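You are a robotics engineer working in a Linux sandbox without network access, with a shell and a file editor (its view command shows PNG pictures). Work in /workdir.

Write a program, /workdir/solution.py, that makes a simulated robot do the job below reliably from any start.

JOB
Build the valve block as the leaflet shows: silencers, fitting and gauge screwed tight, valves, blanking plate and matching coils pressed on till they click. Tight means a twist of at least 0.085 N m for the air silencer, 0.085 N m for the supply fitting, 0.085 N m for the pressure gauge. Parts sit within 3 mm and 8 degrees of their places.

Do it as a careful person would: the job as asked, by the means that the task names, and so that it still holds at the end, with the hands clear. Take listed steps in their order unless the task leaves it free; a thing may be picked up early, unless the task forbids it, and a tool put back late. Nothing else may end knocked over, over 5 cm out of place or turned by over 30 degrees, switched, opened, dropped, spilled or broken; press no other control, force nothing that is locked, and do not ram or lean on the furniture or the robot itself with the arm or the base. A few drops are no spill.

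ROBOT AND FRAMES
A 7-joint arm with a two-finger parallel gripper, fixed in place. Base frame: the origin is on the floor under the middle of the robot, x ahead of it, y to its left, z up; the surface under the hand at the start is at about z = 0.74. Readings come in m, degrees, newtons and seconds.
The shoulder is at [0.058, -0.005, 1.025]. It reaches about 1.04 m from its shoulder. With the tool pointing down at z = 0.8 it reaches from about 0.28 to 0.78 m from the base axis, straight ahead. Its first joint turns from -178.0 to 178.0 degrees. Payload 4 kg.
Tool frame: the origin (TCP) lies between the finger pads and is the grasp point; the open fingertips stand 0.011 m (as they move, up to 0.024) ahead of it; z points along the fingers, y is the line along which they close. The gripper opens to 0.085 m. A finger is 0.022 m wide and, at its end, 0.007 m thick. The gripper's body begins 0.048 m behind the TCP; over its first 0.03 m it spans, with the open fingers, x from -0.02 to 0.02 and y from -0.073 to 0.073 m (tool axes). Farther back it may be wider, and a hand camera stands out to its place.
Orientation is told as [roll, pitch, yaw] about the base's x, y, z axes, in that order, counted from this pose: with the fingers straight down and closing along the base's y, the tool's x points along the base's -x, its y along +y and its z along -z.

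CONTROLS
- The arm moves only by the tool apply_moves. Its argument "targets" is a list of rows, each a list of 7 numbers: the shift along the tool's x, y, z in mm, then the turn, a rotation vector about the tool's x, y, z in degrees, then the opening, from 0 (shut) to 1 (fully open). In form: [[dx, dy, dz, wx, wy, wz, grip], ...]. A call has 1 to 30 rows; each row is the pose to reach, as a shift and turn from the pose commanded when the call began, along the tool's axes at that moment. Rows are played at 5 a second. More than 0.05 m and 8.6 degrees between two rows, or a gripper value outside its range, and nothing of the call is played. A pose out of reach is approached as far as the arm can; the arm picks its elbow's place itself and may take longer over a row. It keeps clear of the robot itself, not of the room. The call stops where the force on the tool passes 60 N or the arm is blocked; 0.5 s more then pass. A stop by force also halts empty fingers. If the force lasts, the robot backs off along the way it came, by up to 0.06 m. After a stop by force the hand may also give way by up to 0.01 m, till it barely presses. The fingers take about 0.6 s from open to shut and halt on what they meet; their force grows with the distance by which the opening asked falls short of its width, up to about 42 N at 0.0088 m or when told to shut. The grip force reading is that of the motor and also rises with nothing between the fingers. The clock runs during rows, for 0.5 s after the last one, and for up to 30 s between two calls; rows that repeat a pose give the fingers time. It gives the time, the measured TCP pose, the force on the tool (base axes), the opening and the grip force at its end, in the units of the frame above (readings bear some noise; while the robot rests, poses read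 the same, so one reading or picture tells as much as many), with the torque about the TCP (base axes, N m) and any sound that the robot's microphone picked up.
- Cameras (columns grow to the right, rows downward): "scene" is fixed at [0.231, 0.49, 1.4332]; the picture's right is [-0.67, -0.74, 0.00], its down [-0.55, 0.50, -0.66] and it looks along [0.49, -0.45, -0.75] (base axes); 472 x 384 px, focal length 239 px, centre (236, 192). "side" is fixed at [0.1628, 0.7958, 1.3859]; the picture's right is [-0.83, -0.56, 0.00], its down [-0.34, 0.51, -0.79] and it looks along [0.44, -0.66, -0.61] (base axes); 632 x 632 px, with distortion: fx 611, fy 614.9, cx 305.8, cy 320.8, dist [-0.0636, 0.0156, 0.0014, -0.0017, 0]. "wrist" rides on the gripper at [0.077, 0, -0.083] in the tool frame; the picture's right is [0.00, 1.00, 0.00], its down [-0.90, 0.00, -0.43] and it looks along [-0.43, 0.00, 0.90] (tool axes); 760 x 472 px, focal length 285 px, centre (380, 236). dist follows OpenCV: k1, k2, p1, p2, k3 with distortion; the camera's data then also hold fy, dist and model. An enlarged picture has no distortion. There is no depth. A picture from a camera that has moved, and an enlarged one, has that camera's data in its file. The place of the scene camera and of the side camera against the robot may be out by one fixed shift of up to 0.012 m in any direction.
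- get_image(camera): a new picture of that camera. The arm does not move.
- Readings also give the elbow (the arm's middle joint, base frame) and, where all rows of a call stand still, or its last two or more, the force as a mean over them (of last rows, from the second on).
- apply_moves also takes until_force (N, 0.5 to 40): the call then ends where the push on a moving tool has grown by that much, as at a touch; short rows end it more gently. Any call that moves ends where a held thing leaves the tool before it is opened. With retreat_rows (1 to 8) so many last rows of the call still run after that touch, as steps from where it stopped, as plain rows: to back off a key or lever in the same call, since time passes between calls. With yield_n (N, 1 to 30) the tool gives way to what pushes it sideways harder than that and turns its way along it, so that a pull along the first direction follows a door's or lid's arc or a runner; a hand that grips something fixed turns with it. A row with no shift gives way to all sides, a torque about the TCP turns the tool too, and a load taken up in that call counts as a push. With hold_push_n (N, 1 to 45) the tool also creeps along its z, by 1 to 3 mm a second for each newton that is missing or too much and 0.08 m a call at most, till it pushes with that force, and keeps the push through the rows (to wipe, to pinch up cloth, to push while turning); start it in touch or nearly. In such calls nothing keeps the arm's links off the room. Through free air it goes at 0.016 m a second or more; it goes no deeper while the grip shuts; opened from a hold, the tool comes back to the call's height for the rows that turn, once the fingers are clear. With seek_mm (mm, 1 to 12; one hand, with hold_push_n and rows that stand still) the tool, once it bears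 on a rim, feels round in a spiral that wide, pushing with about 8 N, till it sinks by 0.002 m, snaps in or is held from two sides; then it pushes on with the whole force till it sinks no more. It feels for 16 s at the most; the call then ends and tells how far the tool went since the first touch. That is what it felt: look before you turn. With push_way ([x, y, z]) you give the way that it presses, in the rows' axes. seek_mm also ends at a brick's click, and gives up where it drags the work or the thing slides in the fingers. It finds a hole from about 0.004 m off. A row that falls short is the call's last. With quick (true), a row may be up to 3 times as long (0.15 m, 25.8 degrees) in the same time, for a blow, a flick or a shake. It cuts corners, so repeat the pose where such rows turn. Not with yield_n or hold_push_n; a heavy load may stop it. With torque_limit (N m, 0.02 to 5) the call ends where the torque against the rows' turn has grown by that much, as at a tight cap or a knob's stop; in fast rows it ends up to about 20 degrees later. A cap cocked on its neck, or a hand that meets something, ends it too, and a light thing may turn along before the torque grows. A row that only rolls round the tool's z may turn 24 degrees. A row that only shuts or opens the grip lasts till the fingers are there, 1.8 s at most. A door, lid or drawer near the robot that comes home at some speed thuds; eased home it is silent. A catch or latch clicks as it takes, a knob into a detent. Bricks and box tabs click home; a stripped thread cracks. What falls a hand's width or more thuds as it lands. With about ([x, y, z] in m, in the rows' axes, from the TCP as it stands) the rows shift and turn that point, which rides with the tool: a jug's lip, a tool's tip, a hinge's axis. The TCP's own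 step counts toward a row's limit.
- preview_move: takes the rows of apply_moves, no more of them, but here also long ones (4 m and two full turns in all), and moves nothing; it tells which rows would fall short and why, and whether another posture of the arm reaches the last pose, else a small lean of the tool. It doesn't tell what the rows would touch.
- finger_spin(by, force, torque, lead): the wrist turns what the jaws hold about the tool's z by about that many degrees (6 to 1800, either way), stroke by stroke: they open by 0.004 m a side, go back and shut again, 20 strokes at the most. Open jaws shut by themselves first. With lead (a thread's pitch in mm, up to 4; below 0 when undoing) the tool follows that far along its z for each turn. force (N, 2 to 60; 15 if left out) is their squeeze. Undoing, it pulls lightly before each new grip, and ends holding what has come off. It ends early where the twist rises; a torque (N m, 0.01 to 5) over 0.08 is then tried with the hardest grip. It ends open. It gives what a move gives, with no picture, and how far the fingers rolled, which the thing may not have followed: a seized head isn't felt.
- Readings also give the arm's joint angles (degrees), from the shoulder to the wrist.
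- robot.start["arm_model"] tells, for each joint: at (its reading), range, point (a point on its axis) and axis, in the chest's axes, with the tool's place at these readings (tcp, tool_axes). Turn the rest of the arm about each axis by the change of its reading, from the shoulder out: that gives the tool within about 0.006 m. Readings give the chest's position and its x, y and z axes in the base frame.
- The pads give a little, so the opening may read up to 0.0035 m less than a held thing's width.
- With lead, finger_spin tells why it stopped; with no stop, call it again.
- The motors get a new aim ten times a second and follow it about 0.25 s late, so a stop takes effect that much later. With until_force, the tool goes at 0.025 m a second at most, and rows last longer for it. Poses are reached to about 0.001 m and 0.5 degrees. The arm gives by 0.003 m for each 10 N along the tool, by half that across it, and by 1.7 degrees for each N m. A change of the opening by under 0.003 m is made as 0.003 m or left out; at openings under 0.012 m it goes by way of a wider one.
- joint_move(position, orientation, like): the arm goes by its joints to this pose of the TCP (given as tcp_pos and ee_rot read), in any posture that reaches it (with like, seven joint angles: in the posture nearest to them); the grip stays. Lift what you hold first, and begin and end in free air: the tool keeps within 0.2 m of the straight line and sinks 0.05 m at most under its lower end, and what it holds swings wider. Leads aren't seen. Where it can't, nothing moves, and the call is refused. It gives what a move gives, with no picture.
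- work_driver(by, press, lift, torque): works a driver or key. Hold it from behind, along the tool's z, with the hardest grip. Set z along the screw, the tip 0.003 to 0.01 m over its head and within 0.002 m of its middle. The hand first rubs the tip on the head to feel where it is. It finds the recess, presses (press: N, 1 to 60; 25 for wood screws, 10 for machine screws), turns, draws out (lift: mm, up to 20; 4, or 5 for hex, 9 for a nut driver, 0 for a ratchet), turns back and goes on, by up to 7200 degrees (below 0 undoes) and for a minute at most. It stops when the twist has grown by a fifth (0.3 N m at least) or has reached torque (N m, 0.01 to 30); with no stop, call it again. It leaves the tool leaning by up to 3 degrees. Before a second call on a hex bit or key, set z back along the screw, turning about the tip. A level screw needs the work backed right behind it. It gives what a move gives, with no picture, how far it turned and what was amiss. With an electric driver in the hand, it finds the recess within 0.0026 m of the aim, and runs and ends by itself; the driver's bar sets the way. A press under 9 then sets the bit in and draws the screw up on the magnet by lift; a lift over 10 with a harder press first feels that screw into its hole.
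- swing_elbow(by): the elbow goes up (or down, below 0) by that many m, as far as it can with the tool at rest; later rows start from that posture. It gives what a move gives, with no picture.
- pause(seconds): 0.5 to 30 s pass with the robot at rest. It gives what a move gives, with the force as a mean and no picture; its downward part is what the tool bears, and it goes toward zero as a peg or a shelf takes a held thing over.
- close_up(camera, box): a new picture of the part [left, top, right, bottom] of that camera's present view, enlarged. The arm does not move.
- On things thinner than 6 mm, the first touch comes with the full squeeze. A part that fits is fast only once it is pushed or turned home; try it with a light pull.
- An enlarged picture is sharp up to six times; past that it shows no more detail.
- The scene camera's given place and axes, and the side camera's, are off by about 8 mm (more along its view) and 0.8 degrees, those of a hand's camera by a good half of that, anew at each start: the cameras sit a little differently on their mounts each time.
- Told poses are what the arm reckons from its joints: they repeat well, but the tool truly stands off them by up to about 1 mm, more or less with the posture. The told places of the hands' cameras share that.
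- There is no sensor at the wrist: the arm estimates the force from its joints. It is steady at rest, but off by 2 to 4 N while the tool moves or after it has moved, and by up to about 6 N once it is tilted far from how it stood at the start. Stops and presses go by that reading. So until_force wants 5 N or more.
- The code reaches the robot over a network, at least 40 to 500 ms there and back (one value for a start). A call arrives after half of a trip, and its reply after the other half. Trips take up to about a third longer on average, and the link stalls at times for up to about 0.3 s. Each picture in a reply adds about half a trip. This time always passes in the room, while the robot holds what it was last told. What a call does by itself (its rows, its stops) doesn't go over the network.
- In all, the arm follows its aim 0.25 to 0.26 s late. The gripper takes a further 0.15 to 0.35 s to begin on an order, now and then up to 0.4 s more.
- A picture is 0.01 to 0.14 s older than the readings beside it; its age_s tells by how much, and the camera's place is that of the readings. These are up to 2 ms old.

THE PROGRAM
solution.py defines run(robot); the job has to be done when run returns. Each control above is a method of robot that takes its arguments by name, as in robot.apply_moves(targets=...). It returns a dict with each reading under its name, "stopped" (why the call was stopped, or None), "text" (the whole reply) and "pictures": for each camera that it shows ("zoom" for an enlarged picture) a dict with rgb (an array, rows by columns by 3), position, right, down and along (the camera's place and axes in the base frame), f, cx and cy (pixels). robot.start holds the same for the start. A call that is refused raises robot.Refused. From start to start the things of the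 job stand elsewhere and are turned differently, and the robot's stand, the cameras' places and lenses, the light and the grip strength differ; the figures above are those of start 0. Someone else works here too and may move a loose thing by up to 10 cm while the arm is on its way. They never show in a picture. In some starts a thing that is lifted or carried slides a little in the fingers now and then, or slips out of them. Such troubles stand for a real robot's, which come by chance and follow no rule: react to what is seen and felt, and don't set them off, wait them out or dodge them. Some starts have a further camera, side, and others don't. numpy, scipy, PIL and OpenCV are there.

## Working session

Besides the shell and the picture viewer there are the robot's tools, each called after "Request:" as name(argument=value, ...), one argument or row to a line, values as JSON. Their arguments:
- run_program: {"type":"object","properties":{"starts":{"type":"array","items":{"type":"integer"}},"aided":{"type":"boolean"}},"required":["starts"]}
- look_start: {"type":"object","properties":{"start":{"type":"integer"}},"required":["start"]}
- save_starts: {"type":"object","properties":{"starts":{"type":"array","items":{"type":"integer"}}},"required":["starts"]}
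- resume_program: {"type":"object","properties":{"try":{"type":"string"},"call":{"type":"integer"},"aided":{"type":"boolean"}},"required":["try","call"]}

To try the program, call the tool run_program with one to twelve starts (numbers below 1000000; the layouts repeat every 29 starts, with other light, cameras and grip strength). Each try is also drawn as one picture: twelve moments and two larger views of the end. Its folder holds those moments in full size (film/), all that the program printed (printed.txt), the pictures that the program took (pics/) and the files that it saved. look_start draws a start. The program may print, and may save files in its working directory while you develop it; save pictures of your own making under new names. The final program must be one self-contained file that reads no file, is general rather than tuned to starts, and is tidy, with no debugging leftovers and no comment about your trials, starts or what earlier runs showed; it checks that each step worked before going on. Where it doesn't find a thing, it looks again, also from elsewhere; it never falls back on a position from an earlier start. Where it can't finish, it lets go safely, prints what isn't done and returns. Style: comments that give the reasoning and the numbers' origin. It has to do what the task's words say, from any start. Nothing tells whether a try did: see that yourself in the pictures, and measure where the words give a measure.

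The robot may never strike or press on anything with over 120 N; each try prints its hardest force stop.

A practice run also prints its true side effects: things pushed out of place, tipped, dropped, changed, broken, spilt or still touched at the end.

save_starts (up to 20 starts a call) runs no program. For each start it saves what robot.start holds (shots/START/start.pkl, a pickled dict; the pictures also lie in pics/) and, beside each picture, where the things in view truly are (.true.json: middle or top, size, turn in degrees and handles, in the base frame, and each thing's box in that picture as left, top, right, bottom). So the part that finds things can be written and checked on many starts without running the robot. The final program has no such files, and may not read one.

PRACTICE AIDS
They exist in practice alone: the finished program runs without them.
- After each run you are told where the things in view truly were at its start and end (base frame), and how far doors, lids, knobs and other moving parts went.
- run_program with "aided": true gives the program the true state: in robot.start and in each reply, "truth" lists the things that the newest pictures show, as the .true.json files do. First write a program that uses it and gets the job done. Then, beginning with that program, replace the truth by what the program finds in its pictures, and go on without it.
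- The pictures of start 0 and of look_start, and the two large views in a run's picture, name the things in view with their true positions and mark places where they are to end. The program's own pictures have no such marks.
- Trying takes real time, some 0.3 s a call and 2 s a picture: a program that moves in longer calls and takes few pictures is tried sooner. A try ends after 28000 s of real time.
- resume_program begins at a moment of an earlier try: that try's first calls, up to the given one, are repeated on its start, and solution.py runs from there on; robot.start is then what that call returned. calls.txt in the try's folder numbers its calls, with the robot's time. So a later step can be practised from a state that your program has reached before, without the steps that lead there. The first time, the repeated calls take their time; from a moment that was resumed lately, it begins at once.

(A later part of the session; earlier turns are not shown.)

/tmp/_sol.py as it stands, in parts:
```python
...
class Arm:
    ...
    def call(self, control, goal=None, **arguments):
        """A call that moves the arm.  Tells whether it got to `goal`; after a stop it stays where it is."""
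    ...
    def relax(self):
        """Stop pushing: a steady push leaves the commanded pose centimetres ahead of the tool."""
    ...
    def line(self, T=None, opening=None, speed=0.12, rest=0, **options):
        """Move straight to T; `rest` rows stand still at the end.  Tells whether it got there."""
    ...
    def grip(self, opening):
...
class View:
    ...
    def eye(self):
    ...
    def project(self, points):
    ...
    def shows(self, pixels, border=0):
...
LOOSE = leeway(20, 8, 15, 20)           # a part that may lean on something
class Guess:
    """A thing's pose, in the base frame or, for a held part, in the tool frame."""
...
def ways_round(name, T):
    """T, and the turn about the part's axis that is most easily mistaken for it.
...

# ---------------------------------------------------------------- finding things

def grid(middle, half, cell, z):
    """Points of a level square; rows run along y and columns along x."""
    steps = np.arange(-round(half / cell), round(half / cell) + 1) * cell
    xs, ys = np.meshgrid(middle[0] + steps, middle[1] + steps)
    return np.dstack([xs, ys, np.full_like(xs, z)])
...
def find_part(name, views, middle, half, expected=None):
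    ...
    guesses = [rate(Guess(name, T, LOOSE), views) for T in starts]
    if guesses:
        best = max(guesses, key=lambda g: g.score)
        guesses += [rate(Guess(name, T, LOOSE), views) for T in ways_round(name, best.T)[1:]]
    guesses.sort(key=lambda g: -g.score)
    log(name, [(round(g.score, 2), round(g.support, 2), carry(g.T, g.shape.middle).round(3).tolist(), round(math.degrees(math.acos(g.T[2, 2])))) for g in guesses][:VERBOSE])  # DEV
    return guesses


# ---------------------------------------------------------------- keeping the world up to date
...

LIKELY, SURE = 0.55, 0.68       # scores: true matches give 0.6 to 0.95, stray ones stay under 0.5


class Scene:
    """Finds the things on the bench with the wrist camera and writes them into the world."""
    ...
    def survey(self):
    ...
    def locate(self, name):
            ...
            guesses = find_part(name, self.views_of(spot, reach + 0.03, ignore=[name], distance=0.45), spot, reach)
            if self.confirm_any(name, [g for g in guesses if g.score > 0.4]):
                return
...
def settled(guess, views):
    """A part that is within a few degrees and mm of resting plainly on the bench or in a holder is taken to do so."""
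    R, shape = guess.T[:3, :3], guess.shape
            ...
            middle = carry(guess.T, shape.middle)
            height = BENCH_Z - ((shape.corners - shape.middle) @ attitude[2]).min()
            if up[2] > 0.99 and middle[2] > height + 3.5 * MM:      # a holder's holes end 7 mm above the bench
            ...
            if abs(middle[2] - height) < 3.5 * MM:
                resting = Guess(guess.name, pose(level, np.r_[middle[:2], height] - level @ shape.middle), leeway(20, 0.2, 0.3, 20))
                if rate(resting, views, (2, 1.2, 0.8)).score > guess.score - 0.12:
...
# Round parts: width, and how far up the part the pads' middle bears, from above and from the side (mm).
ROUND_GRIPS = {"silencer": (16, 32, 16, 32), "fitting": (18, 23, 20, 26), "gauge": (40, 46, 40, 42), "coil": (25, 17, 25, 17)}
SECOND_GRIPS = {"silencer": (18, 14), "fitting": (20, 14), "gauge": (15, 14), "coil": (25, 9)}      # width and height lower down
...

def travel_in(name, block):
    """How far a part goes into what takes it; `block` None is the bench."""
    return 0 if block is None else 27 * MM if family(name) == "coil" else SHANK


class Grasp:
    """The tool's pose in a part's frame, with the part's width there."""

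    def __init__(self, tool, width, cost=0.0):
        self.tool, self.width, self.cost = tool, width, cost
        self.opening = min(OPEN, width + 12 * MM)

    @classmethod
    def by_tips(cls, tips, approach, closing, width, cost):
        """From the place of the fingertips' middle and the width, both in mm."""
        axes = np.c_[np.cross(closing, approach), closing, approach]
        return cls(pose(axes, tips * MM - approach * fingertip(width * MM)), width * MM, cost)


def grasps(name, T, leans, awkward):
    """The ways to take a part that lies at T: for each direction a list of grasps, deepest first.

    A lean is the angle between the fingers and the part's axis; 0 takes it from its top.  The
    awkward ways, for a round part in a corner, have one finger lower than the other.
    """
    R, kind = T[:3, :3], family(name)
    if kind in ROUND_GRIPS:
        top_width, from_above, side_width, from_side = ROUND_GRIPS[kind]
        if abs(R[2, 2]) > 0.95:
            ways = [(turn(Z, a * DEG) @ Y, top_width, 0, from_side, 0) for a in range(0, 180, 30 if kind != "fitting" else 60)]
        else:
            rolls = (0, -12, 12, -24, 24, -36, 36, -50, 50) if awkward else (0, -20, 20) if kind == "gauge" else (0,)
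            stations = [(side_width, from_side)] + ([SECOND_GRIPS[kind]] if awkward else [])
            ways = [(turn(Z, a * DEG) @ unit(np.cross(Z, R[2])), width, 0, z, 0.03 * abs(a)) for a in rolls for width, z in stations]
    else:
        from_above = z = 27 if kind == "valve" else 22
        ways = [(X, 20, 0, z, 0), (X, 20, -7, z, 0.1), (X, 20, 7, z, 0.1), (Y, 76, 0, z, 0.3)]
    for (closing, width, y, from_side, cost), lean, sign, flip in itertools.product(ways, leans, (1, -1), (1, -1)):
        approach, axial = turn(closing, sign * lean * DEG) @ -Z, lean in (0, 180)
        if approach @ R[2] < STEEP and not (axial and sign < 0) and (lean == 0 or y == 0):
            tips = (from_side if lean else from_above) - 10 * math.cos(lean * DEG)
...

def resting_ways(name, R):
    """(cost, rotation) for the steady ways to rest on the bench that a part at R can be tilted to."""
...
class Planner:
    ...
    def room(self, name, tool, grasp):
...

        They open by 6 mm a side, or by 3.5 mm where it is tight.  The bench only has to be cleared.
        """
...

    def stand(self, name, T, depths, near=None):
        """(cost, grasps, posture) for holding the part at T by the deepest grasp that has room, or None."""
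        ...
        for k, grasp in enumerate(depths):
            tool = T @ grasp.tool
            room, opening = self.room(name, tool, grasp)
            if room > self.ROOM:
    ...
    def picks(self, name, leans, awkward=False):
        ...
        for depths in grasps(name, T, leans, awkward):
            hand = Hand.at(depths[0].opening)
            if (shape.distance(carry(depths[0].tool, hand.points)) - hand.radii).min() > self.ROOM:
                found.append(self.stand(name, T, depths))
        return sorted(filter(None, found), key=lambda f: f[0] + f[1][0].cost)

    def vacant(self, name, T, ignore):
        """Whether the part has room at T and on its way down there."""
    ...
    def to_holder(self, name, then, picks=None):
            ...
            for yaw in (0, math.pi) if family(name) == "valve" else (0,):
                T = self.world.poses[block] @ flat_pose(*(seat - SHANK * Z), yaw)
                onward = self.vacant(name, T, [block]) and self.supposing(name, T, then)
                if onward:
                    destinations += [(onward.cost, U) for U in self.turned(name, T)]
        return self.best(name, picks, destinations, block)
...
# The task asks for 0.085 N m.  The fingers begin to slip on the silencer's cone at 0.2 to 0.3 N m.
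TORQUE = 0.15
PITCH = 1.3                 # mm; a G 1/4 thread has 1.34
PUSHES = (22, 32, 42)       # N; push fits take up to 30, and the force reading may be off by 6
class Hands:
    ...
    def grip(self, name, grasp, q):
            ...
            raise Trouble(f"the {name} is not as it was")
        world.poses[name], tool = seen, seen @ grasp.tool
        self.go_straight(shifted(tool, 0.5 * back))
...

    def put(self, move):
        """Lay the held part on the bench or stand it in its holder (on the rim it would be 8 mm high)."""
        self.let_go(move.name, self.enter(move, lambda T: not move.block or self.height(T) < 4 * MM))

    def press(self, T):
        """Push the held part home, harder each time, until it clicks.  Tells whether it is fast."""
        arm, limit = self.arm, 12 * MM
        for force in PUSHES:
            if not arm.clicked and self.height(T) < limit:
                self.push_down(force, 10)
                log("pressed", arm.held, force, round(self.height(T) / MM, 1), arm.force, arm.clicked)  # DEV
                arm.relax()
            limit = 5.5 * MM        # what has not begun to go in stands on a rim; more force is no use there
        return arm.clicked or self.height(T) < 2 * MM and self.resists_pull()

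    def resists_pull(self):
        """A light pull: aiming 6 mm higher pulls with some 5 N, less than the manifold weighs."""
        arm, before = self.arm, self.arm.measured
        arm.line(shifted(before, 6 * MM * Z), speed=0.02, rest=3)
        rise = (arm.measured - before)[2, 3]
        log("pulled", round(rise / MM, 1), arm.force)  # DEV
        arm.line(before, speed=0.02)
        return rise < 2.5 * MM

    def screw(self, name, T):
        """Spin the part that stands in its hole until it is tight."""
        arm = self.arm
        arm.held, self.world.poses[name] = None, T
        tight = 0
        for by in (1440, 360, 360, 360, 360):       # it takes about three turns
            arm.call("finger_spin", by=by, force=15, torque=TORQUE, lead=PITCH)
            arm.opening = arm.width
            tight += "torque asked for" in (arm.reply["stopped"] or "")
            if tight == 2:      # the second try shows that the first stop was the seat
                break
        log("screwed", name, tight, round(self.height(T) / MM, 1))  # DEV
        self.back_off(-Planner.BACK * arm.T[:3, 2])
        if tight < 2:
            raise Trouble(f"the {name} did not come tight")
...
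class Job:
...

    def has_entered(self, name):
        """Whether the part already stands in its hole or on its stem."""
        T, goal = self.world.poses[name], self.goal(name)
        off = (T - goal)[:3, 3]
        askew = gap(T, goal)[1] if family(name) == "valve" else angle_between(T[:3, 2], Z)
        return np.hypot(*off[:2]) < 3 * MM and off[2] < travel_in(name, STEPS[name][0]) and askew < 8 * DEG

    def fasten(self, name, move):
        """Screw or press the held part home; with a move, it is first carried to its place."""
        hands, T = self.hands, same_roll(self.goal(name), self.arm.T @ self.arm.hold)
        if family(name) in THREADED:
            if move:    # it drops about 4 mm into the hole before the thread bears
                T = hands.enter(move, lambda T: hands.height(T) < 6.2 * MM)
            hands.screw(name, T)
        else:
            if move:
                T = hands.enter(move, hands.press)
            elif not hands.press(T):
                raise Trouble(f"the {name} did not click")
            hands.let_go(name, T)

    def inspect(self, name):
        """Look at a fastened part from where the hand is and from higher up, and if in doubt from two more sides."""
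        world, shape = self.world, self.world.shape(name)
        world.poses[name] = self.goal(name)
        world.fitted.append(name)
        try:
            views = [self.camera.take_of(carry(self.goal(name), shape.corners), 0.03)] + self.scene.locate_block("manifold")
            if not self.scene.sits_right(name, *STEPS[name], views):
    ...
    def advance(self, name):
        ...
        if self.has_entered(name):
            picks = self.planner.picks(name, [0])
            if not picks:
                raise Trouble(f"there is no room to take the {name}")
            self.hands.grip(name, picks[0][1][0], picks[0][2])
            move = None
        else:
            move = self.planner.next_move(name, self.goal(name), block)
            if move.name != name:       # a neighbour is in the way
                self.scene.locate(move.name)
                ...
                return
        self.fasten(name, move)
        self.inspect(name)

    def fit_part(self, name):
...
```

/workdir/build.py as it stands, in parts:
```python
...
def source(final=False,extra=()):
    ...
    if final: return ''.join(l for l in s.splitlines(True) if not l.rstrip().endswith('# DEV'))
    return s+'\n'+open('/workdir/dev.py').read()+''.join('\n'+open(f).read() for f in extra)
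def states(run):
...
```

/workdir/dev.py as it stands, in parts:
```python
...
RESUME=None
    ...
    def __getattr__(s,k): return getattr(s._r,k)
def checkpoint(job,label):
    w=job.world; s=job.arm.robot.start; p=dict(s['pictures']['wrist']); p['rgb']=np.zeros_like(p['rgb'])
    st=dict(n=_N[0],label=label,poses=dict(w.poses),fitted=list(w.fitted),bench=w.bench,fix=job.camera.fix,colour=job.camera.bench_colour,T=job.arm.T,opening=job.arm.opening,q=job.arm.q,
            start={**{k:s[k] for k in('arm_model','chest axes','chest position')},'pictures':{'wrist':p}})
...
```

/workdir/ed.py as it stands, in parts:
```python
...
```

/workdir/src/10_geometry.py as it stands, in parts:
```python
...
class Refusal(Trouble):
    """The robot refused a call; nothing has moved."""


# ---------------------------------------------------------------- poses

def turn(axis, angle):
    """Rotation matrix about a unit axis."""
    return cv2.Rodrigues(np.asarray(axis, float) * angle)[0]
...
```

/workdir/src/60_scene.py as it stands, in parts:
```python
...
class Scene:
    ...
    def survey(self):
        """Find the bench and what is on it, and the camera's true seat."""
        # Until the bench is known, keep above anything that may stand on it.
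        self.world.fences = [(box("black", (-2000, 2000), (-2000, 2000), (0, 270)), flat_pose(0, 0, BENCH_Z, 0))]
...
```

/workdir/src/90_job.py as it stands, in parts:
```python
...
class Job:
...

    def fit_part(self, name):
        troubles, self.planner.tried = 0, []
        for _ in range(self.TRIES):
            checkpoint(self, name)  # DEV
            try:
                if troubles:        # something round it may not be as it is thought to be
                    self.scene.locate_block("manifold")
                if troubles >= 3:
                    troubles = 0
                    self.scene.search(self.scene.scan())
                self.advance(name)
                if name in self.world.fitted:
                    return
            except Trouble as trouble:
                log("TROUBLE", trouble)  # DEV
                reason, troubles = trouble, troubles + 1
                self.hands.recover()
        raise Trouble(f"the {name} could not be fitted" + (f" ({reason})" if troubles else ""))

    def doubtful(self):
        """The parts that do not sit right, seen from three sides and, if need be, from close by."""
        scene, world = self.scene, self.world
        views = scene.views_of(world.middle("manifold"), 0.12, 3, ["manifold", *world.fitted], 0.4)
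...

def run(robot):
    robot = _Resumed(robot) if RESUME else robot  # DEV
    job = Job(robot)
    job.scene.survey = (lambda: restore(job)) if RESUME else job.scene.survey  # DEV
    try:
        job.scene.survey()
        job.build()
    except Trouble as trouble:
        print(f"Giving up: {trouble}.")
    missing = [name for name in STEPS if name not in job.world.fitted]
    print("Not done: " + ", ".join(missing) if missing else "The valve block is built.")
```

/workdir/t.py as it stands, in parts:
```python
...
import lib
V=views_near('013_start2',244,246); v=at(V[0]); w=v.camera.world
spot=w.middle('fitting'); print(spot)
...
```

View /workdir/v/a.png

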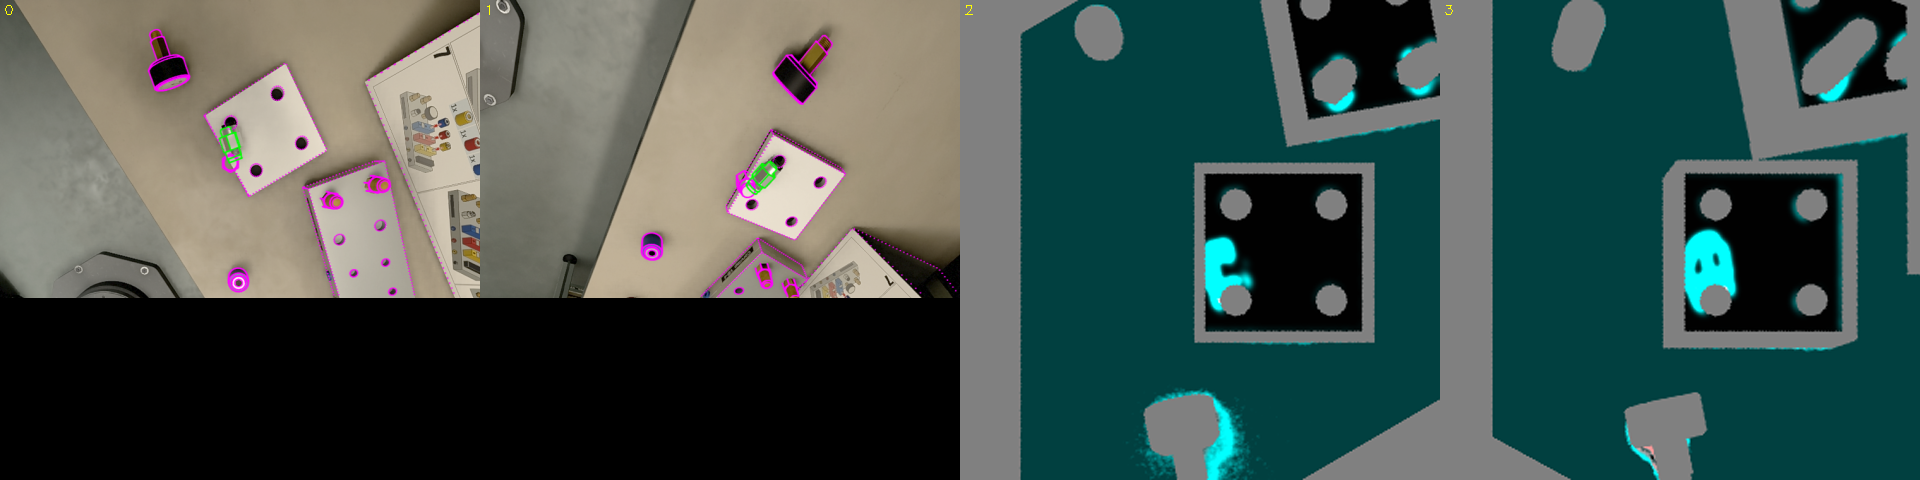

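```bash
cd /workdir && cat > /tmp/e3.py <<'E'
import sys; sys.path.insert(0,'/workdir')
from ed import *
between(50,"    if guesses:\n        best = max(","    guesses.sort(",'''    if guesses:
        best = max(guesses, key=lambda g: g.score)
        if 0.3 < best.score < LIKELY + 0.05:        # the fit may have caught on the next edge but one
            guesses += [rate(Guess(name, shifted(best.T, turn(Z, a * DEG) @ X * 4 * MM), LOOSE), views, (3, 2, 2, 1.2, 0.8))
                        for a in range(0, 360, 60)]
            best = max(guesses, key=lambda g: g.score)
        guesses += [rate(Guess(name, T, LOOSE), views) for T in ways_round(name, best.T)[1:]]
''')
sub(60,'''

LIKELY, SURE = 0.55, 0.68       # scores: true matches give 0.6 to 0.95, stray ones stay under 0.5
''','')
sub(50,'''# ---------------------------------------------------------------- finding things

''','''# ---------------------------------------------------------------- finding things

LIKELY, SURE = 0.55, 0.68       # scores: true matches give 0.6 to 0.95, stray ones stay under 0.5


''')
sub(60,"if g.score > 0.4]):","if g.score > 0.35]):")
between(60,"            height = BENCH_Z - ((shape.corners - shape.middle) @ attitude[2]).min()","                resting = Guess(",'''            ground = views[0].camera.world.ground(middle[None])[0]
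            in_hole = up[2] > 0.99 and ground > 0
            height = BENCH_Z + ground - in_hole * SHANK - ((shape.corners - shape.middle) @ attitude[2]).min()
            if abs(middle[2] - height) < 3.5 * MM and not (in_hole and ground > 0.02):      # in the manifold it may stand at any depth
''')
sub(60,"resting plainly on the bench or in a holder is taken to do so.","resting plainly, or of standing in a holder, is taken to do so.")
# ---- 3/4. grasps
between(70,"def travel_in(","def resting_ways(",'''def travel_in(name, block):
    """How far a part is put into what takes it; `block` None is the bench.

    The fitting has to be held low, by its hexagon, so it drops the last 3.5 mm into its holder.
    """
    if (name, block) == ("fitting", "fitting holder"):
        return 4.5 * MM
    return 0 if block is None else 27 * MM if family(name) == "coil" else SHANK


class Grasp:
    """The tool's pose in a part's frame, with the part's width there."""

    def __init__(self, tool, width, cost=0.0):
        self.tool, self.width, self.cost = tool, width, cost
        self.skew = np.eye(4)       # how the closing fingers turn the part
        self.openings = [min(OPEN, width + 12 * MM), width + 7 * MM]        # the second is for tight places

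    @classmethod
    def by_tips(cls, tips, approach, closing, width, cost):
        """From the place of the fingertips' middle and the width, both in mm."""
        axes = np.c_[np.cross(closing, approach), closing, approach]
        return cls(pose(axes, tips * MM - approach * fingertip(width * MM)), width * MM, cost)

    def skewed(self, up, degrees):
        """This grasp, made with the fingers askew to the part; pads 22 mm wide need 0.55 mm more for each degree."""
        grasp, R = Grasp(self.tool, self.width, self.cost + 0.04 * abs(degrees)), turn(up, degrees * DEG)
        pivot = carry(self.tool, (fingertip(self.width) - 5 * MM) * Z)
        grasp.skew = pose(R, pivot - R @ pivot)
        grasp.openings = [opening + 0.55 * MM * abs(degrees) for opening in self.openings]
        return grasp


def grasps(name, T, leans, awkward):
    """The ways to take a part that lies at T: for each direction a list of grasps, deepest first.

    A lean is the angle between the fingers and the part's axis; 0 takes it from its top.  The awkward
    ways, for a part in a corner or far off, have one finger lower than the other or turn the part.
    """
    R, kind = T[:3, :3], family(name)
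    skews = (0, -15, 15, -30, 30) if awkward else (0,)
    if kind in ROUND_GRIPS:
        top_width, from_above, side_width, from_side = ROUND_GRIPS[kind]
        if abs(R[2, 2]) > 0.95:
            ways = [(turn(Z, a * DEG) @ Y, top_width, 0, from_side, 0, 0) for a in range(0, 180, 30 if kind != "fitting" else 60)]
        else:
            rolls = (0, -12, 12, -24, 24, -36, 36, -50, 50) if awkward else (0, -20, 20) if kind == "gauge" else (0,)
            stations = [(side_width, from_side)] + ([SECOND_GRIPS[kind]] if awkward else [])
            ways = [(turn(Z, a * DEG) @ unit(np.cross(Z, R[2])), width, 0, z, skew, 0.03 * abs(a))
                    for a in rolls for skew in (skews if abs(a) < 15 else (0,)) for width, z in stations]
    else:
        from_above = z = 27 if kind == "valve" else 22
        ways = [(X, 20, y, z, skew, 0.015 * abs(y)) for y in (0, -7, 7) for skew in skews] + [(Y, 76, 0, z, 0, 0.3)]
    lowest = travel_in(name, "fitting holder") / MM + 3     # where the 22 mm wide tips still clear the holder
    for (closing, width, y, from_side, skew, cost), lean, sign, flip in itertools.product(ways, leans, (1, -1), (1, -1)):
        approach, axial = turn(closing, sign * lean * DEG) @ -Z, lean in (0, 180)
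        if approach @ R[2] < STEEP and not (axial and sign < 0) and (lean == 0 or y == 0):
            tips = (from_side if lean else from_above) - 10 * math.cos(lean * DEG)
            if lean <= 60 and kind != "coil":
                tips = max(tips, lowest + 11 * math.sin(lean * DEG))
            deeper = approach if axial else unit(approach * [1, 1, 0])
            depths = [Grasp.by_tips(y * Y + tips * Z + depth * deeper, approach, flip * closing, width, cost + 0.025 * (6 - depth))
                      for depth in ((0, -2, -4) if axial else (6, 4, 2, 1, 0, -1, -2, -3))]
            yield [grasp.skewed(R[2], skew) for grasp in depths] if skew else depths
    if 90 in leans and (abs(R[2, 2]) < 0.3 if kind in ROUND_GRIPS else abs(R[2, 0]) > 0.8):
        # A lying part can also be taken by its top and bottom, a valve or plate between its pegs.
        low, high = {"valve": (8, 38), "plate": (8, 24)}.get(kind) or (0, SHAPES[World.kind(name)].corners[:, 2].max() / MM)
        down = -unit(R[2] * ([1, 1, 0] if kind in ROUND_GRIPS else X))
        for slant, flip in itertools.product((0, -20, 20, -35, 35, -50, 50), (1, -1)):
            approach = turn(Z, slant * DEG) @ down
            yield [Grasp.by_tips(Z * (low + high) / 2 + down * depth, approach, flip * Z, high - low, 0.8 + 0.1 * (6 - depth))
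                   for depth in (6, 4, 2, 0)]


''')
sub(70,"cost + 0.025 * (6 - depth))\n                      for depth in ((0, -2, -4) if axial else (6, 4, 2, 1, 0, -1, -2, -3))]",
       "cost + 0.025 * k)\n                      for k, depth in enumerate((0, -2, -4) if axial else (6, 4, 2, 1, 0, -1, -2, -3))]")
sub(70,'"fitting": (18, 23, 20, 26)','"fitting": (18, 23, 20, 19)')
between(70,'''        They open by 6 mm a side''','''    def stand(''','''        The bench only has to be cleared: the soft arm would take no harm from a touch there.
        """
        world, options = self.world, [(0, grasp.openings[0])]
        if world.hand_room(tool, grasp.width, list(world.poses)) > 0.8 * MM:
            shut = world.hand_room(tool, grasp.width, [name], 0.008, floor=False)
            for opening in grasp.openings:
                room = shut if world.hand_room(tool, opening, list(world.poses)) > MM else 0
                for back in (0, 0.012, 0.028, self.BACK):
                    if room > self.ROOM:
                        room = min(room, world.hand_room(shifted(tool, -back * tool[:3, 2]), opening, [name], 0.008, floor=False))
                options.append((min(room, (opening - grasp.width) / 2 + 2 * MM), opening))
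                if room > 5 * MM:
                    break
        return max(options)

''')
sub(70,'''            hand = Hand.at(depths[0].opening)
            if (shape.distance(carry(depths[0].tool, hand.points)) - hand.radii).min() > self.ROOM:
                found.append(self.stand(name, T, depths))
''','''            first, hand = depths[0], Hand.at(depths[0].openings[0])
            if (shape.distance(carry(first.skew @ first.tool, hand.points)) - hand.radii).min() > self.ROOM:
                found.append(self.stand(name, T @ first.skew, depths))
''')
sub(70,"T = self.world.poses[block] @ flat_pose(*(seat - SHANK * Z), yaw)","T = self.world.poses[block] @ flat_pose(*(seat - SHANK * Z), yaw)\n                released = shifted(T, (SHANK - travel_in(name, block)) * Z)")
sub(70,"destinations += [(onward.cost, U) for U in self.turned(name, T)]","destinations += [(onward.cost, U) for U in self.turned(name, released)]")
sub(70,'''    def vacant(self''','''    def push(self, name):
        """(cost, grasps, posture) for pressing on a part's top with the fingertips, or None; a coil's stem passes between them."""
        top, width = {"valve": (38, 0), "plate": (24, 0), "coil": (26, 12)}[family(name)]
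        ways = [[Grasp.by_tips(top * Z, -Z, turn(Z, a * DEG) @ X, width, 0)] for a in range(0, 360, 30)]
        return min(filter(None, (self.stand(name, self.world.poses[name], way) for way in ways)), key=lambda f: f[0], default=None)

    def vacant(self''')
sub(80,"        tool = T @ grasp.tool\n        back","        tool = T @ grasp.skew @ grasp.tool\n        back")
sub(80,"world.poses[name], tool = seen, seen @ grasp.tool","world.poses[name], tool = seen, seen @ grasp.skew @ grasp.tool")
between(80,"    def put(self, move):","    def screw(",'''    def put(self, move):
        """Lay the held part on the bench or stand it in its holder, at least half way in."""
        half = travel_in(move.name, move.block) / 2
        self.let_go(move.name, self.enter(move, lambda T: not move.block or self.height(T) < half))

    def press(self, T):
        """Push the held part toward its seat until it clicks.  Tells whether it has at least gone into its holes.

        A valve that is still 8 mm high stands on the rims; more force is of no use there.
        """
        arm = self.arm
        for force, limit in zip(PUSHES, (12 * MM, 7.2 * MM)):
            if not arm.clicked and self.height(T) < limit:
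                self.push_down(force, 10)
                log("pressed", arm.held, force, round(self.height(T) / MM, 1), arm.force, arm.clicked)  # DEV
                arm.relax()
        return arm.clicked or self.height(T) < 5.5 * MM

    def press_on_top(self, name):
        """Press a part home with the fingertips; the pads alone hold only some 25 to 35 N before they slide."""
        arm, found = self.arm, self.planner.push(name)
        if not found:
            raise Trouble(f"there is no room to press on the {name}")
        _, (grasp,), q = found
        tool = self.world.poses[name] @ grasp.tool
        arm.grip(grasp.width)
        self.go_near(shifted(tool, Planner.BACK * Z), q)
        self.go_straight(shifted(tool, 5 * MM * Z))
        arm.clicked = False
        arm.line(shifted(tool, -3 * MM * Z), until_force=7)
        for force in PUSHES[1:]:
            if not arm.clicked:
                self.push_down(force, 10)
                log("pushed", name, force, round((arm.measured - tool)[2, 3] / MM, 1), arm.force, arm.clicked)  # DEV
                arm.relax()
        self.back_off(Planner.BACK * Z)

''')
between(80,"        for by in (1440,","            arm.opening = arm.width",'''        # It takes about three turns.  A weak grip may slip before the full torque; less is still enough.
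        for by, torque in ((1440, TORQUE), (360, TORQUE), (360, TORQUE), (360, LEAST_TORQUE), (360, LEAST_TORQUE), (360, LEAST_TORQUE)):
            arm.call("finger_spin", by=by, force=15, torque=torque, lead=PITCH)
''')
sub(80,"TORQUE = 0.15\n","TORQUE, LEAST_TORQUE = 0.15, 0.115\n")
between(90,"    def has_entered(","    def inspect(",'''    def has_entered(self, name):
        """Whether the part already stands in its hole or on its stem."""
        T, goal = self.world.poses[name], self.goal(name)
        off = (T - goal)[:3, 3]
        askew = gap(T, goal)[1] if family(name) == "valve" else angle_between(T[:3, 2], Z)
        return np.hypot(*off[:2]) < 3 * MM and off[2] < travel_in(name, STEPS[name][0]) - MM and askew < 8 * DEG

    def fasten(self, name, move):
        """Carry the held part to its place and screw or press it home."""
        hands = self.hands
        if family(name) in THREADED:        # it drops about 4 mm into the hole before the thread bears
            hands.screw(name, hands.enter(move, lambda T: hands.height(T) < 6.2 * MM))
        else:
            hands.let_go(name, hands.enter(move, hands.press))
            if not self.arm.clicked:
                raise Trouble(f"the {name} did not click")

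    def finish(self, name):
        """Screw or press home a part that already stands in its place."""
        if family(name) not in THREADED:
            return self.hands.press_on_top(name)
        picks, T = self.planner.picks(name, [0]), self.world.poses[name]
        if not picks:
            raise Trouble(f"there is no room to take the {name}")
        self.hands.grip(name, picks[0][1][0], picks[0][2])
        self.hands.screw(name, T)

''')
between(90,"            picks = self.planner.picks(name, [0])\n            if not picks:\n                raise Trouble(f\"there is no room to take the {name}\")\n            self.hands.grip(name, picks[0][1][0], picks[0][2])\n            move = None","        else:\n            move = self.planner.next","            self.finish(name)\n")
sub(90,'''                return
        self.fasten(name, move)
''','''                return
            self.fasten(name, move)
''')
E
python3 /tmp/e3.py && grep -n "\.opening\b" src/*.py | grep -v "arm.opening\|self.opening"; python3 t.py; cat > t3.py <<'E'
from lib import *
import lib; lib.log=lambda *a:0
import build
st=build.states('013_start1'); print([(s['n'],s['label']) for s in st][:8])
j=job_at('013_start1',[s['n'] for s in st if s['label']=='silencer 2'][1])
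t=time.time()
for k in range(3):
    m=j.planner.next_move('silencer 2',j.goal('silencer 2'),'manifold')
    print(m.name,m.block,m.cost,angle_between(m.grasp.tool[:3,2],-Z)/DEG,np.linalg.norm(rotvec(m.grasp.skew[:3,:3]))/DEG,m.grasp.openings,(j.world.poses[m.name]@m.grasp.skew@m.grasp.tool).round(3),m.destination[:3,3],time.time()-t)
    j.world.poses[m.name]=m.destination
E
python3 t3.py
```

```text
[0.5898 0.2519 0.758 ]
fitting [(0.45, 0.5, [0.604, 0.269, 0.763], 94), (0.43, 0.46, [0.6, 0.269, 0.767], 91), (0.42, 0.46, [0.6, 0.269, 0.766], 92)]
1.317483901977539
21
fitting [(0.69, 0.82, [0.604, 0.273, 0.764], 90), (0.69, 0.81, [0.604, 0.273, 0.764], 90), (0.45, 0.48, [0.603, 0.269, 0.771], 92)]
6.630371332168579
fitting [(0.61, 0.73, [0.538, 0.075, 0.748], 92), (0.61, 0.72, [0.538, 0.075, 0.748], 92), (0.59, 0.68, [0.537, 0.076, 0.748], 90)]
[(54, 'silencer 1'), (73, 'silencer 1'), (95, 'silencer 1'), (120, 'silencer 2'), (127, 'silencer 2'), (136, 'silencer 2'), (145, 'silencer 2'), (190, 'silencer 2')]
silencer 2 None 3.243519078982165 149.99999999965112 14.99999999999997 [0.038250000000000006, 0.03325] [[ 0.534 -0.296  0.792  0.828]
 [-0.165 -0.955 -0.245  0.413]
 [ 0.829  0.    -0.559  0.764]
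 [ 0.     0.     0.     1.   ]] [0.5112 0.3688 0.7499] 5.219992160797119
silencer 2 fitting holder 1.183711673698483 45.0000000000695 0.0 [0.028, 0.023] [[ 0.328 -0.866 -0.377  0.533]
 [-0.568 -0.5    0.654  0.331]
 [-0.755 -0.    -0.656  0.765]
 [ 0.     0.     0.     1.   ]] [0.6122 0.33   0.7467] 6.8318328857421875
silencer 2 manifold 0.14087698500102594 0.00011459665254114654 0.0 [0.028, 0.023] [[ 0.    -1.     0.     0.612]
 [-1.    -0.    -0.     0.33 ]
 [ 0.    -0.    -1.     0.793]
 [ 0.     0.     0.     1.   ]] [0.712  0.0131 0.7635] 7.13378643989563
```

```bash
cd /workdir && cat > t4.py <<'E'
from lib import *
w,a,c,V=replay('013_start2'); S=[v for v in V if 250<v.rec['n']<280 and v.f<900]; at(S[0])
G=find_part('fitting',S,w.bench[:2,3],0.6); T=G[0].T
idx={v.rec['n']:v for v in V}
for ns in ((244,246),(240,242)):
    U=[idx[n] for n in ns]; at(U[0]); g=rate(Guess('fitting',T,LOOSE),U); print(ns,g.score,g.support,g.seen,carry(g.T,g.shape.middle))
# all close views that show it
m=carry(T,SHAPES['fitting'].middle)
C=[v for v in V if v.rec['n']>235 and v.f>1200 and v.shows(v.project(m),60)]
print([v.rec['n'] for v in C]); ims=[]
for a_,b_ in zip(C,C[1:]):
    if b_.rec['n']-a_.rec['n']<4 and len(ims)<6:
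        at(a_); G=find_part('fitting',[a_,b_],m+[0.004,-0.006,0],0.025); ims+=[overlay(x,extra=G[:1]) for x in (a_,b_)]
sheet(ims,'v/a.png',3,600)
E
python3 t4.py
```

```text
fitting [(0.69, 0.82, [0.604, 0.273, 0.764], 90), (0.69, 0.81, [0.604, 0.273, 0.764], 90), (0.45, 0.48, [0.603, 0.269, 0.771], 92)]
(244, 246) 0.6655629982481115 0.8087724221725738 0.9932885906040494 [0.6045 0.2724 0.7631]
(240, 242) 0.7851729665205377 0.9475805255730554 0.9498327759199002 [0.6044 0.272  0.7644]
[240, 242, 280, 338, 340, 346, 386, 390, 392, 428, 430, 432, 472, 476, 478, 524, 528, 530, 568, 572, 574, 610, 612, 614, 658, 662, 664, 702, 704, 706, 710, 750, 754, 756, 796, 800, 802, 840, 842, 844, 848, 889, 891, 893, 937, 939, 941, 945, 983, 985, 987, 1035, 1037, 1039]
fitting [(0.78, 0.93, [0.604, 0.272, 0.764], 90), (0.77, 0.93, [0.604, 0.272, 0.764], 90), (0.41, 0.46, [0.604, 0.269, 0.764], 95)]
fitting [(0.79, 0.96, [0.604, 0.273, 0.764], 89), (0.79, 0.95, [0.604, 0.273, 0.764], 89), (0.59, 0.69, [0.605, 0.273, 0.764], 90)]
fitting [(0.79, 0.95, [0.604, 0.273, 0.764], 89), (0.79, 0.95, [0.604, 0.273, 0.764], 89), (0.79, 0.95, [0.604, 0.273, 0.764], 89)]
```

View /workdir/v/a.png

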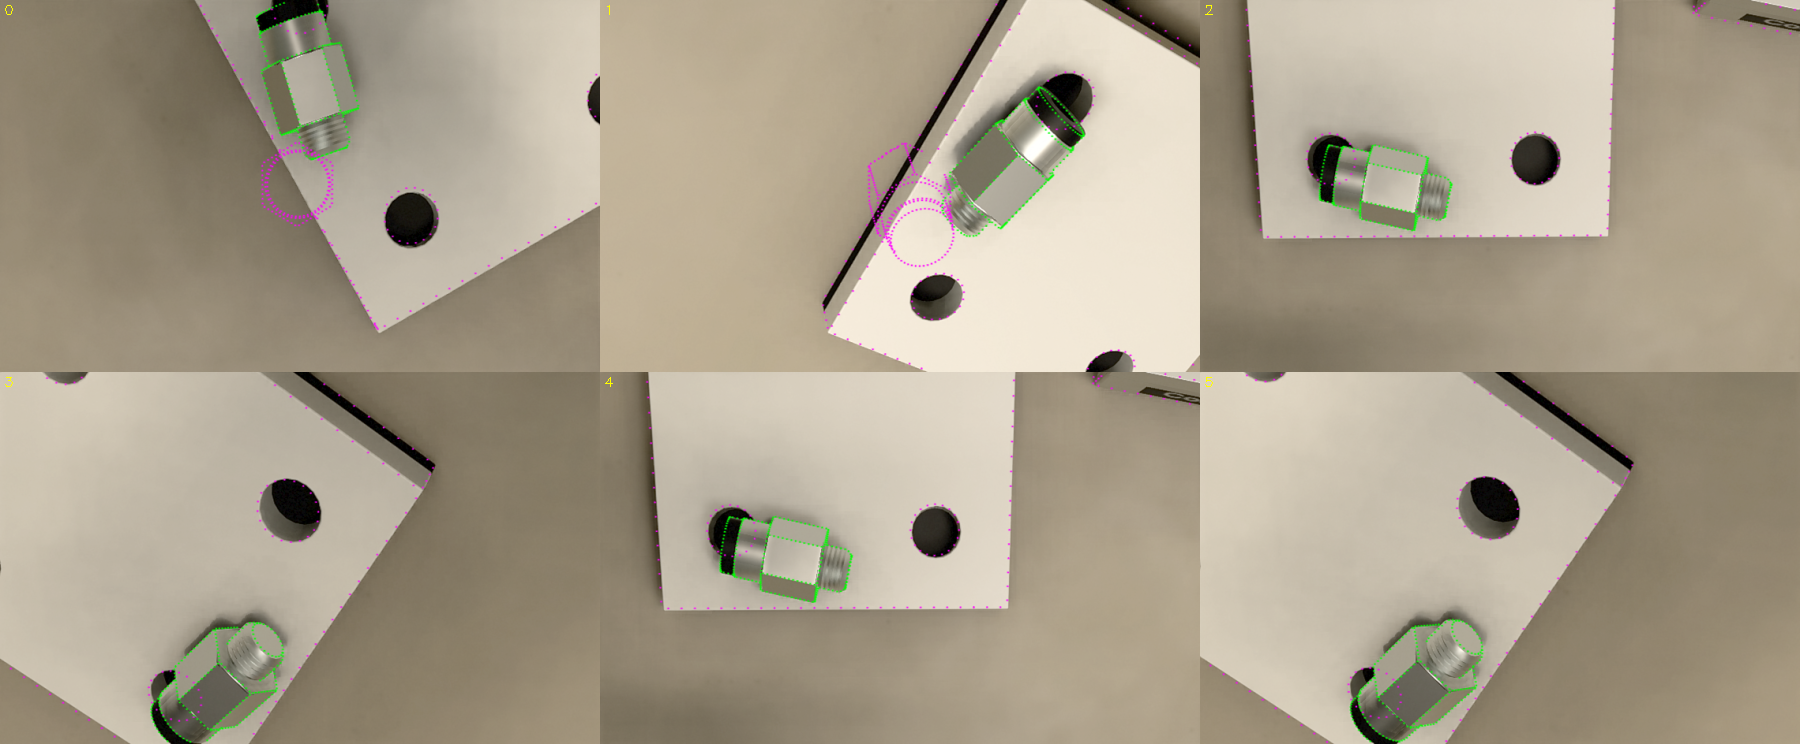

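```bash
cd /workdir && cat > /tmp/e4.py <<'E'
import sys; sys.path.insert(0,'/workdir')
from ed import *
between(90,"    def fit_part(","    def doubtful(",'''    def fit_part(self, name):
        troubles, self.planner.tried = 0, []
        for _ in range(self.TRIES):
            try:
                if troubles:        # something round it may not be as it is thought to be
                    self.hands.recover()
                checkpoint(self, name)  # DEV
                if troubles:
                    self.scene.locate_block("manifold")
                if troubles >= 3:
                    troubles = 1
                    self.scene.search(self.scene.scan())
                self.advance(name)
                troubles = 0
                if name in self.world.fitted:
                    return
            except FAULTS as trouble:
                log_trouble(trouble)  # DEV
                reason, troubles = trouble, troubles + 1
        raise Trouble(f"the {name} could not be fitted" + (f" ({reason})" if troubles else ""))

''')
sub(90,'''                if troubles:        # something round it may not be as it is thought to be
                    self.hands.recover()
                checkpoint(self, name)  # DEV
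                if troubles:
                    self.scene.locate_block("manifold")
''','''                if troubles:        # something round it may not be as it is thought to be
                    self.hands.recover()
                    self.scene.locate_block("manifold")
                checkpoint(self, name)  # DEV
''')
between(90,"def run(robot):",None,'''def run(robot):
    robot = _Resumed(robot) if RESUME else robot  # DEV
    job = Job(robot)
    job.scene.survey = (lambda: restore(job)) if RESUME else job.scene.survey  # DEV
    try:
        try:
            job.scene.survey()
        except FAULTS:
            log_trouble(None)  # DEV
            job.scene.survey()
        job.build()
    except FAULTS as trouble:
        log_trouble(trouble)  # DEV
        print(f"Giving up: {trouble}.")
        with contextlib.suppress(*FAULTS):
            job.hands.recover()
    missing = [name for name in STEPS if name not in job.world.fitted]
    print("Not done: " + ", ".join(missing) if missing else "The valve block is built.")
''')
sub(10,'''    """The robot refused a call; nothing has moved."""

''','''    """The robot refused a call; nothing has moved."""


# A picture that shows nothing of use can also break the sums; that too calls for another look.
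FAULTS = (Trouble, ValueError, IndexError, cv2.error)

''')
sub(60,'''        # Until the bench is known''','''        self.world.poses = {}
        # Until the bench is known''')
E
python3 /tmp/e4.py; cat >> dev.py <<'E'
def log_trouble(t):
    import traceback
    log('TROUBLE',t if isinstance(t,Trouble) else 'BUG '+traceback.format_exc())
E
for s in 0 1 2 3 5 10 14 26; do echo $s $(grep -o "real=[0-9]*" runs/013_start$s/log.txt | tail -1) $(grep -o "^  #[0-9]* t=[0-9.]*" runs/013_start$s/log.txt | tail -1) $(grep -c picture runs/013_start$s/log.txt) $(stat -c %y runs/013_start$s/log.txt | cut -c12-19); done; python3 t2.py 0 3 2>&1 | cut -c1-150
```

```text
0 real=1637 #619 t=1624.6 144 00:38:44
1 real=1160 #385 t=810.8 171 00:30:48
2 real=3278 #1044 t=2369.7 571 01:06:01
3 #44 t=60.3 0 00:11:35
5 real=1547 #574 t=1360.6 132 00:37:18
10 real=1695 #633 t=1520.5 154 00:39:16
14 real=1968 #747 t=1649.4 207 00:43:47
26 real=1540 #557 t=1416.3 133 00:36:40
0 silencer 1 ['>fitting holder 1.7 60', '>manifold 0.4 0'] 0.9
0 silencer 2 ['>None 1.7 120', '>fitting holder 1.4 45', '>manifold 0.4 0'] 2.3
0 fitting ['>None 1.0 90', '>fitting holder 2.4 45', '>manifold 0.6 0'] 5.5
0 gauge ['>None 1.1 105', '>fitting holder 1.3 38', '>manifold 0.3 0'] 6.6
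0 blue valve ['>None 1.7 90', '>valve holder 2.6 45', '>manifold 0.8 0'] 6.5
0 red valve ['>valve holder 3.1 52', '>manifold 0.9 0'] 1.5
0 yellow valve ['>valve holder 2.9 52', '>manifold 1.0 0'] 1.9
0 plate ['>manifold 1.3 0'] 0.3
0 blue coil ['>blue valve 0.3 0'] 0.3
0 red coil ['>red valve 0.4 0'] 0.3
0 yellow coil ['>yellow valve 0.3 0'] 0.3
3 silencer 1 ['>None 1.9 90', '>fitting holder 1.3 45', '>manifold 0.2 0'] 4.5
3 silencer 2 ['>fitting holder 1.4 60', '>manifold 0.2 0'] 1.7
3 fitting ['>None 1.6 90', '>fitting holder 2.3 45', '>manifold 0.5 0'] 12.1
3 gauge ['>fitting holder 1.2 52', '>manifold 0.2 0'] 2.5
3 blue valve ['>manifold 0.9 0'] 0.2
3 red valve ['>manifold 1.0 0'] 0.2
3 yellow valve ['>valve holder 3.1 60', '>manifold 1.0 0'] 2.1
3 plate ['>manifold 0.9 0'] 0.3
3 blue coil ['>blue valve 0.3 0'] 0.3
3 red coil ['>None 0.8 30', '>red valve 0.3 0'] 15.6
3 yellow coil ['>yellow valve 0.4 0'] 0.3
```

```bash
cd /workdir && python3 - <<'E'
from ed import *
sub('/workdir/dev.py',"def checkpoint(job,label):\n","def checkpoint(job,label):\n    if _time.time()-_T0>3000: raise Trouble('dev time cap')\n")
E
python3 build.py
```

```text
2117 lines
```

Request:
run_program(
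  starts=[1,2,3,4,6,7,8,9,11,12,13,15],
)

```text
start 1: the simulator could not run this start; take another

start 2: the simulator could not run this start; take another

start 3: the program ran to its end; ended at 2329 s after 1007 calls; force stops 0; side effects: vb gauge on the floor; vb fitting holder was pushed out of place; picture: runs/014_start3/film.png
truly, at the start (base frame, m): valve manifold middle [0.648, 0.02, 0.756], turned -90.0 degrees; air silencer middle [0.668, 0.277, 0.748], turned -177.0 degrees; air silencer middle [0.718, 0.324, 0.748], turned -36.0 degrees; supply fitting middle [0.511, 0.227, 0.749], turned 165.0 degrees; pressure gauge middle [0.797, 0.332, 0.76], turned -11.0 degrees; blue valve middle [0.624, -0.16, 0.779], turned -45.0 degrees; red valve middle [0.545, -0.22, 0.773], turned -4.0 degrees; yellow valve middle [0.527, 0.126, 0.75], turned -95.0 degrees; blanking plate middle [0.503, -0.058, 0.752], turned -39.0 degrees; blue solenoid coil middle [0.524, -0.418, 0.753], turned -148.0 degrees; red solenoid coil middle [0.738, -0.3, 0.753], turned -89.0 degrees; yellow solenoid coil middle [0.561, 0.04, 0.753], turned 96.0 degrees; valve holder middle [0.631, -0.243, 0.747], turned -89.0 degrees
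truly, at the end (base frame, m): valve manifold middle [0.649, 0.02, 0.756], turned -90.0 degrees; air silencer middle [0.625, 0.13, 0.785], turned 32.0 degrees; air silencer middle [0.677, 0.13, 0.785], turned 33.0 degrees; supply fitting middle [0.625, 0.08, 0.782], turned -1.0 degrees; pressure gauge middle [0.517, 0.175, 0.016], turned 51.0 degrees; blue valve middle [0.624, -0.16, 0.779], turned -45.0 degrees; red valve middle [0.545, -0.22, 0.773], turned -4.0 degrees; yellow valve middle [0.527, 0.126, 0.75], turned -95.0 degrees; blanking plate middle [0.503, -0.058, 0.752], turned -39.0 degrees; blue solenoid coil middle [0.524, -0.418, 0.753], turned -148.0 degrees; red solenoid coil middle [0.738, -0.3, 0.753], turned -89.0 degrees; yellow solenoid coil middle [0.561, 0.04, 0.753], turned 96.0 degrees; fitting holder middle [0.638, 0.064, 0.803], turned -104.0 degrees; valve block leaflet middle [0.819, 0.018, 0.873], turned -88.0 degrees; valve holder middle [0.631, -0.243, 0.747], turned -89.0 degrees
While setting down: the fitting holder was not found.
While setting down: the fitting holder was not found.
While setting down: the fitting holder was not found.
While setting down: the fitting holder was not found.
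Giving up: the gauge could not be fitted (dev time cap).
Not done: gauge, blue valve, red valve, yellow valve, plate, blue coil, red coil, yellow coil

start 4: the simulator could not run this start; take another

start 6: the simulator could not run this start; take another

start 7: the simulator could not run this start; take another

start 8: the simulator could not run this start; take another

start 9: the simulator could not run this start; take another

start 11: the simulator could not run this start; take another

start 12: the simulator could not run this start; take another

start 13: the simulator could not run this start; take another

start 15: the simulator could not run this start; take another
```

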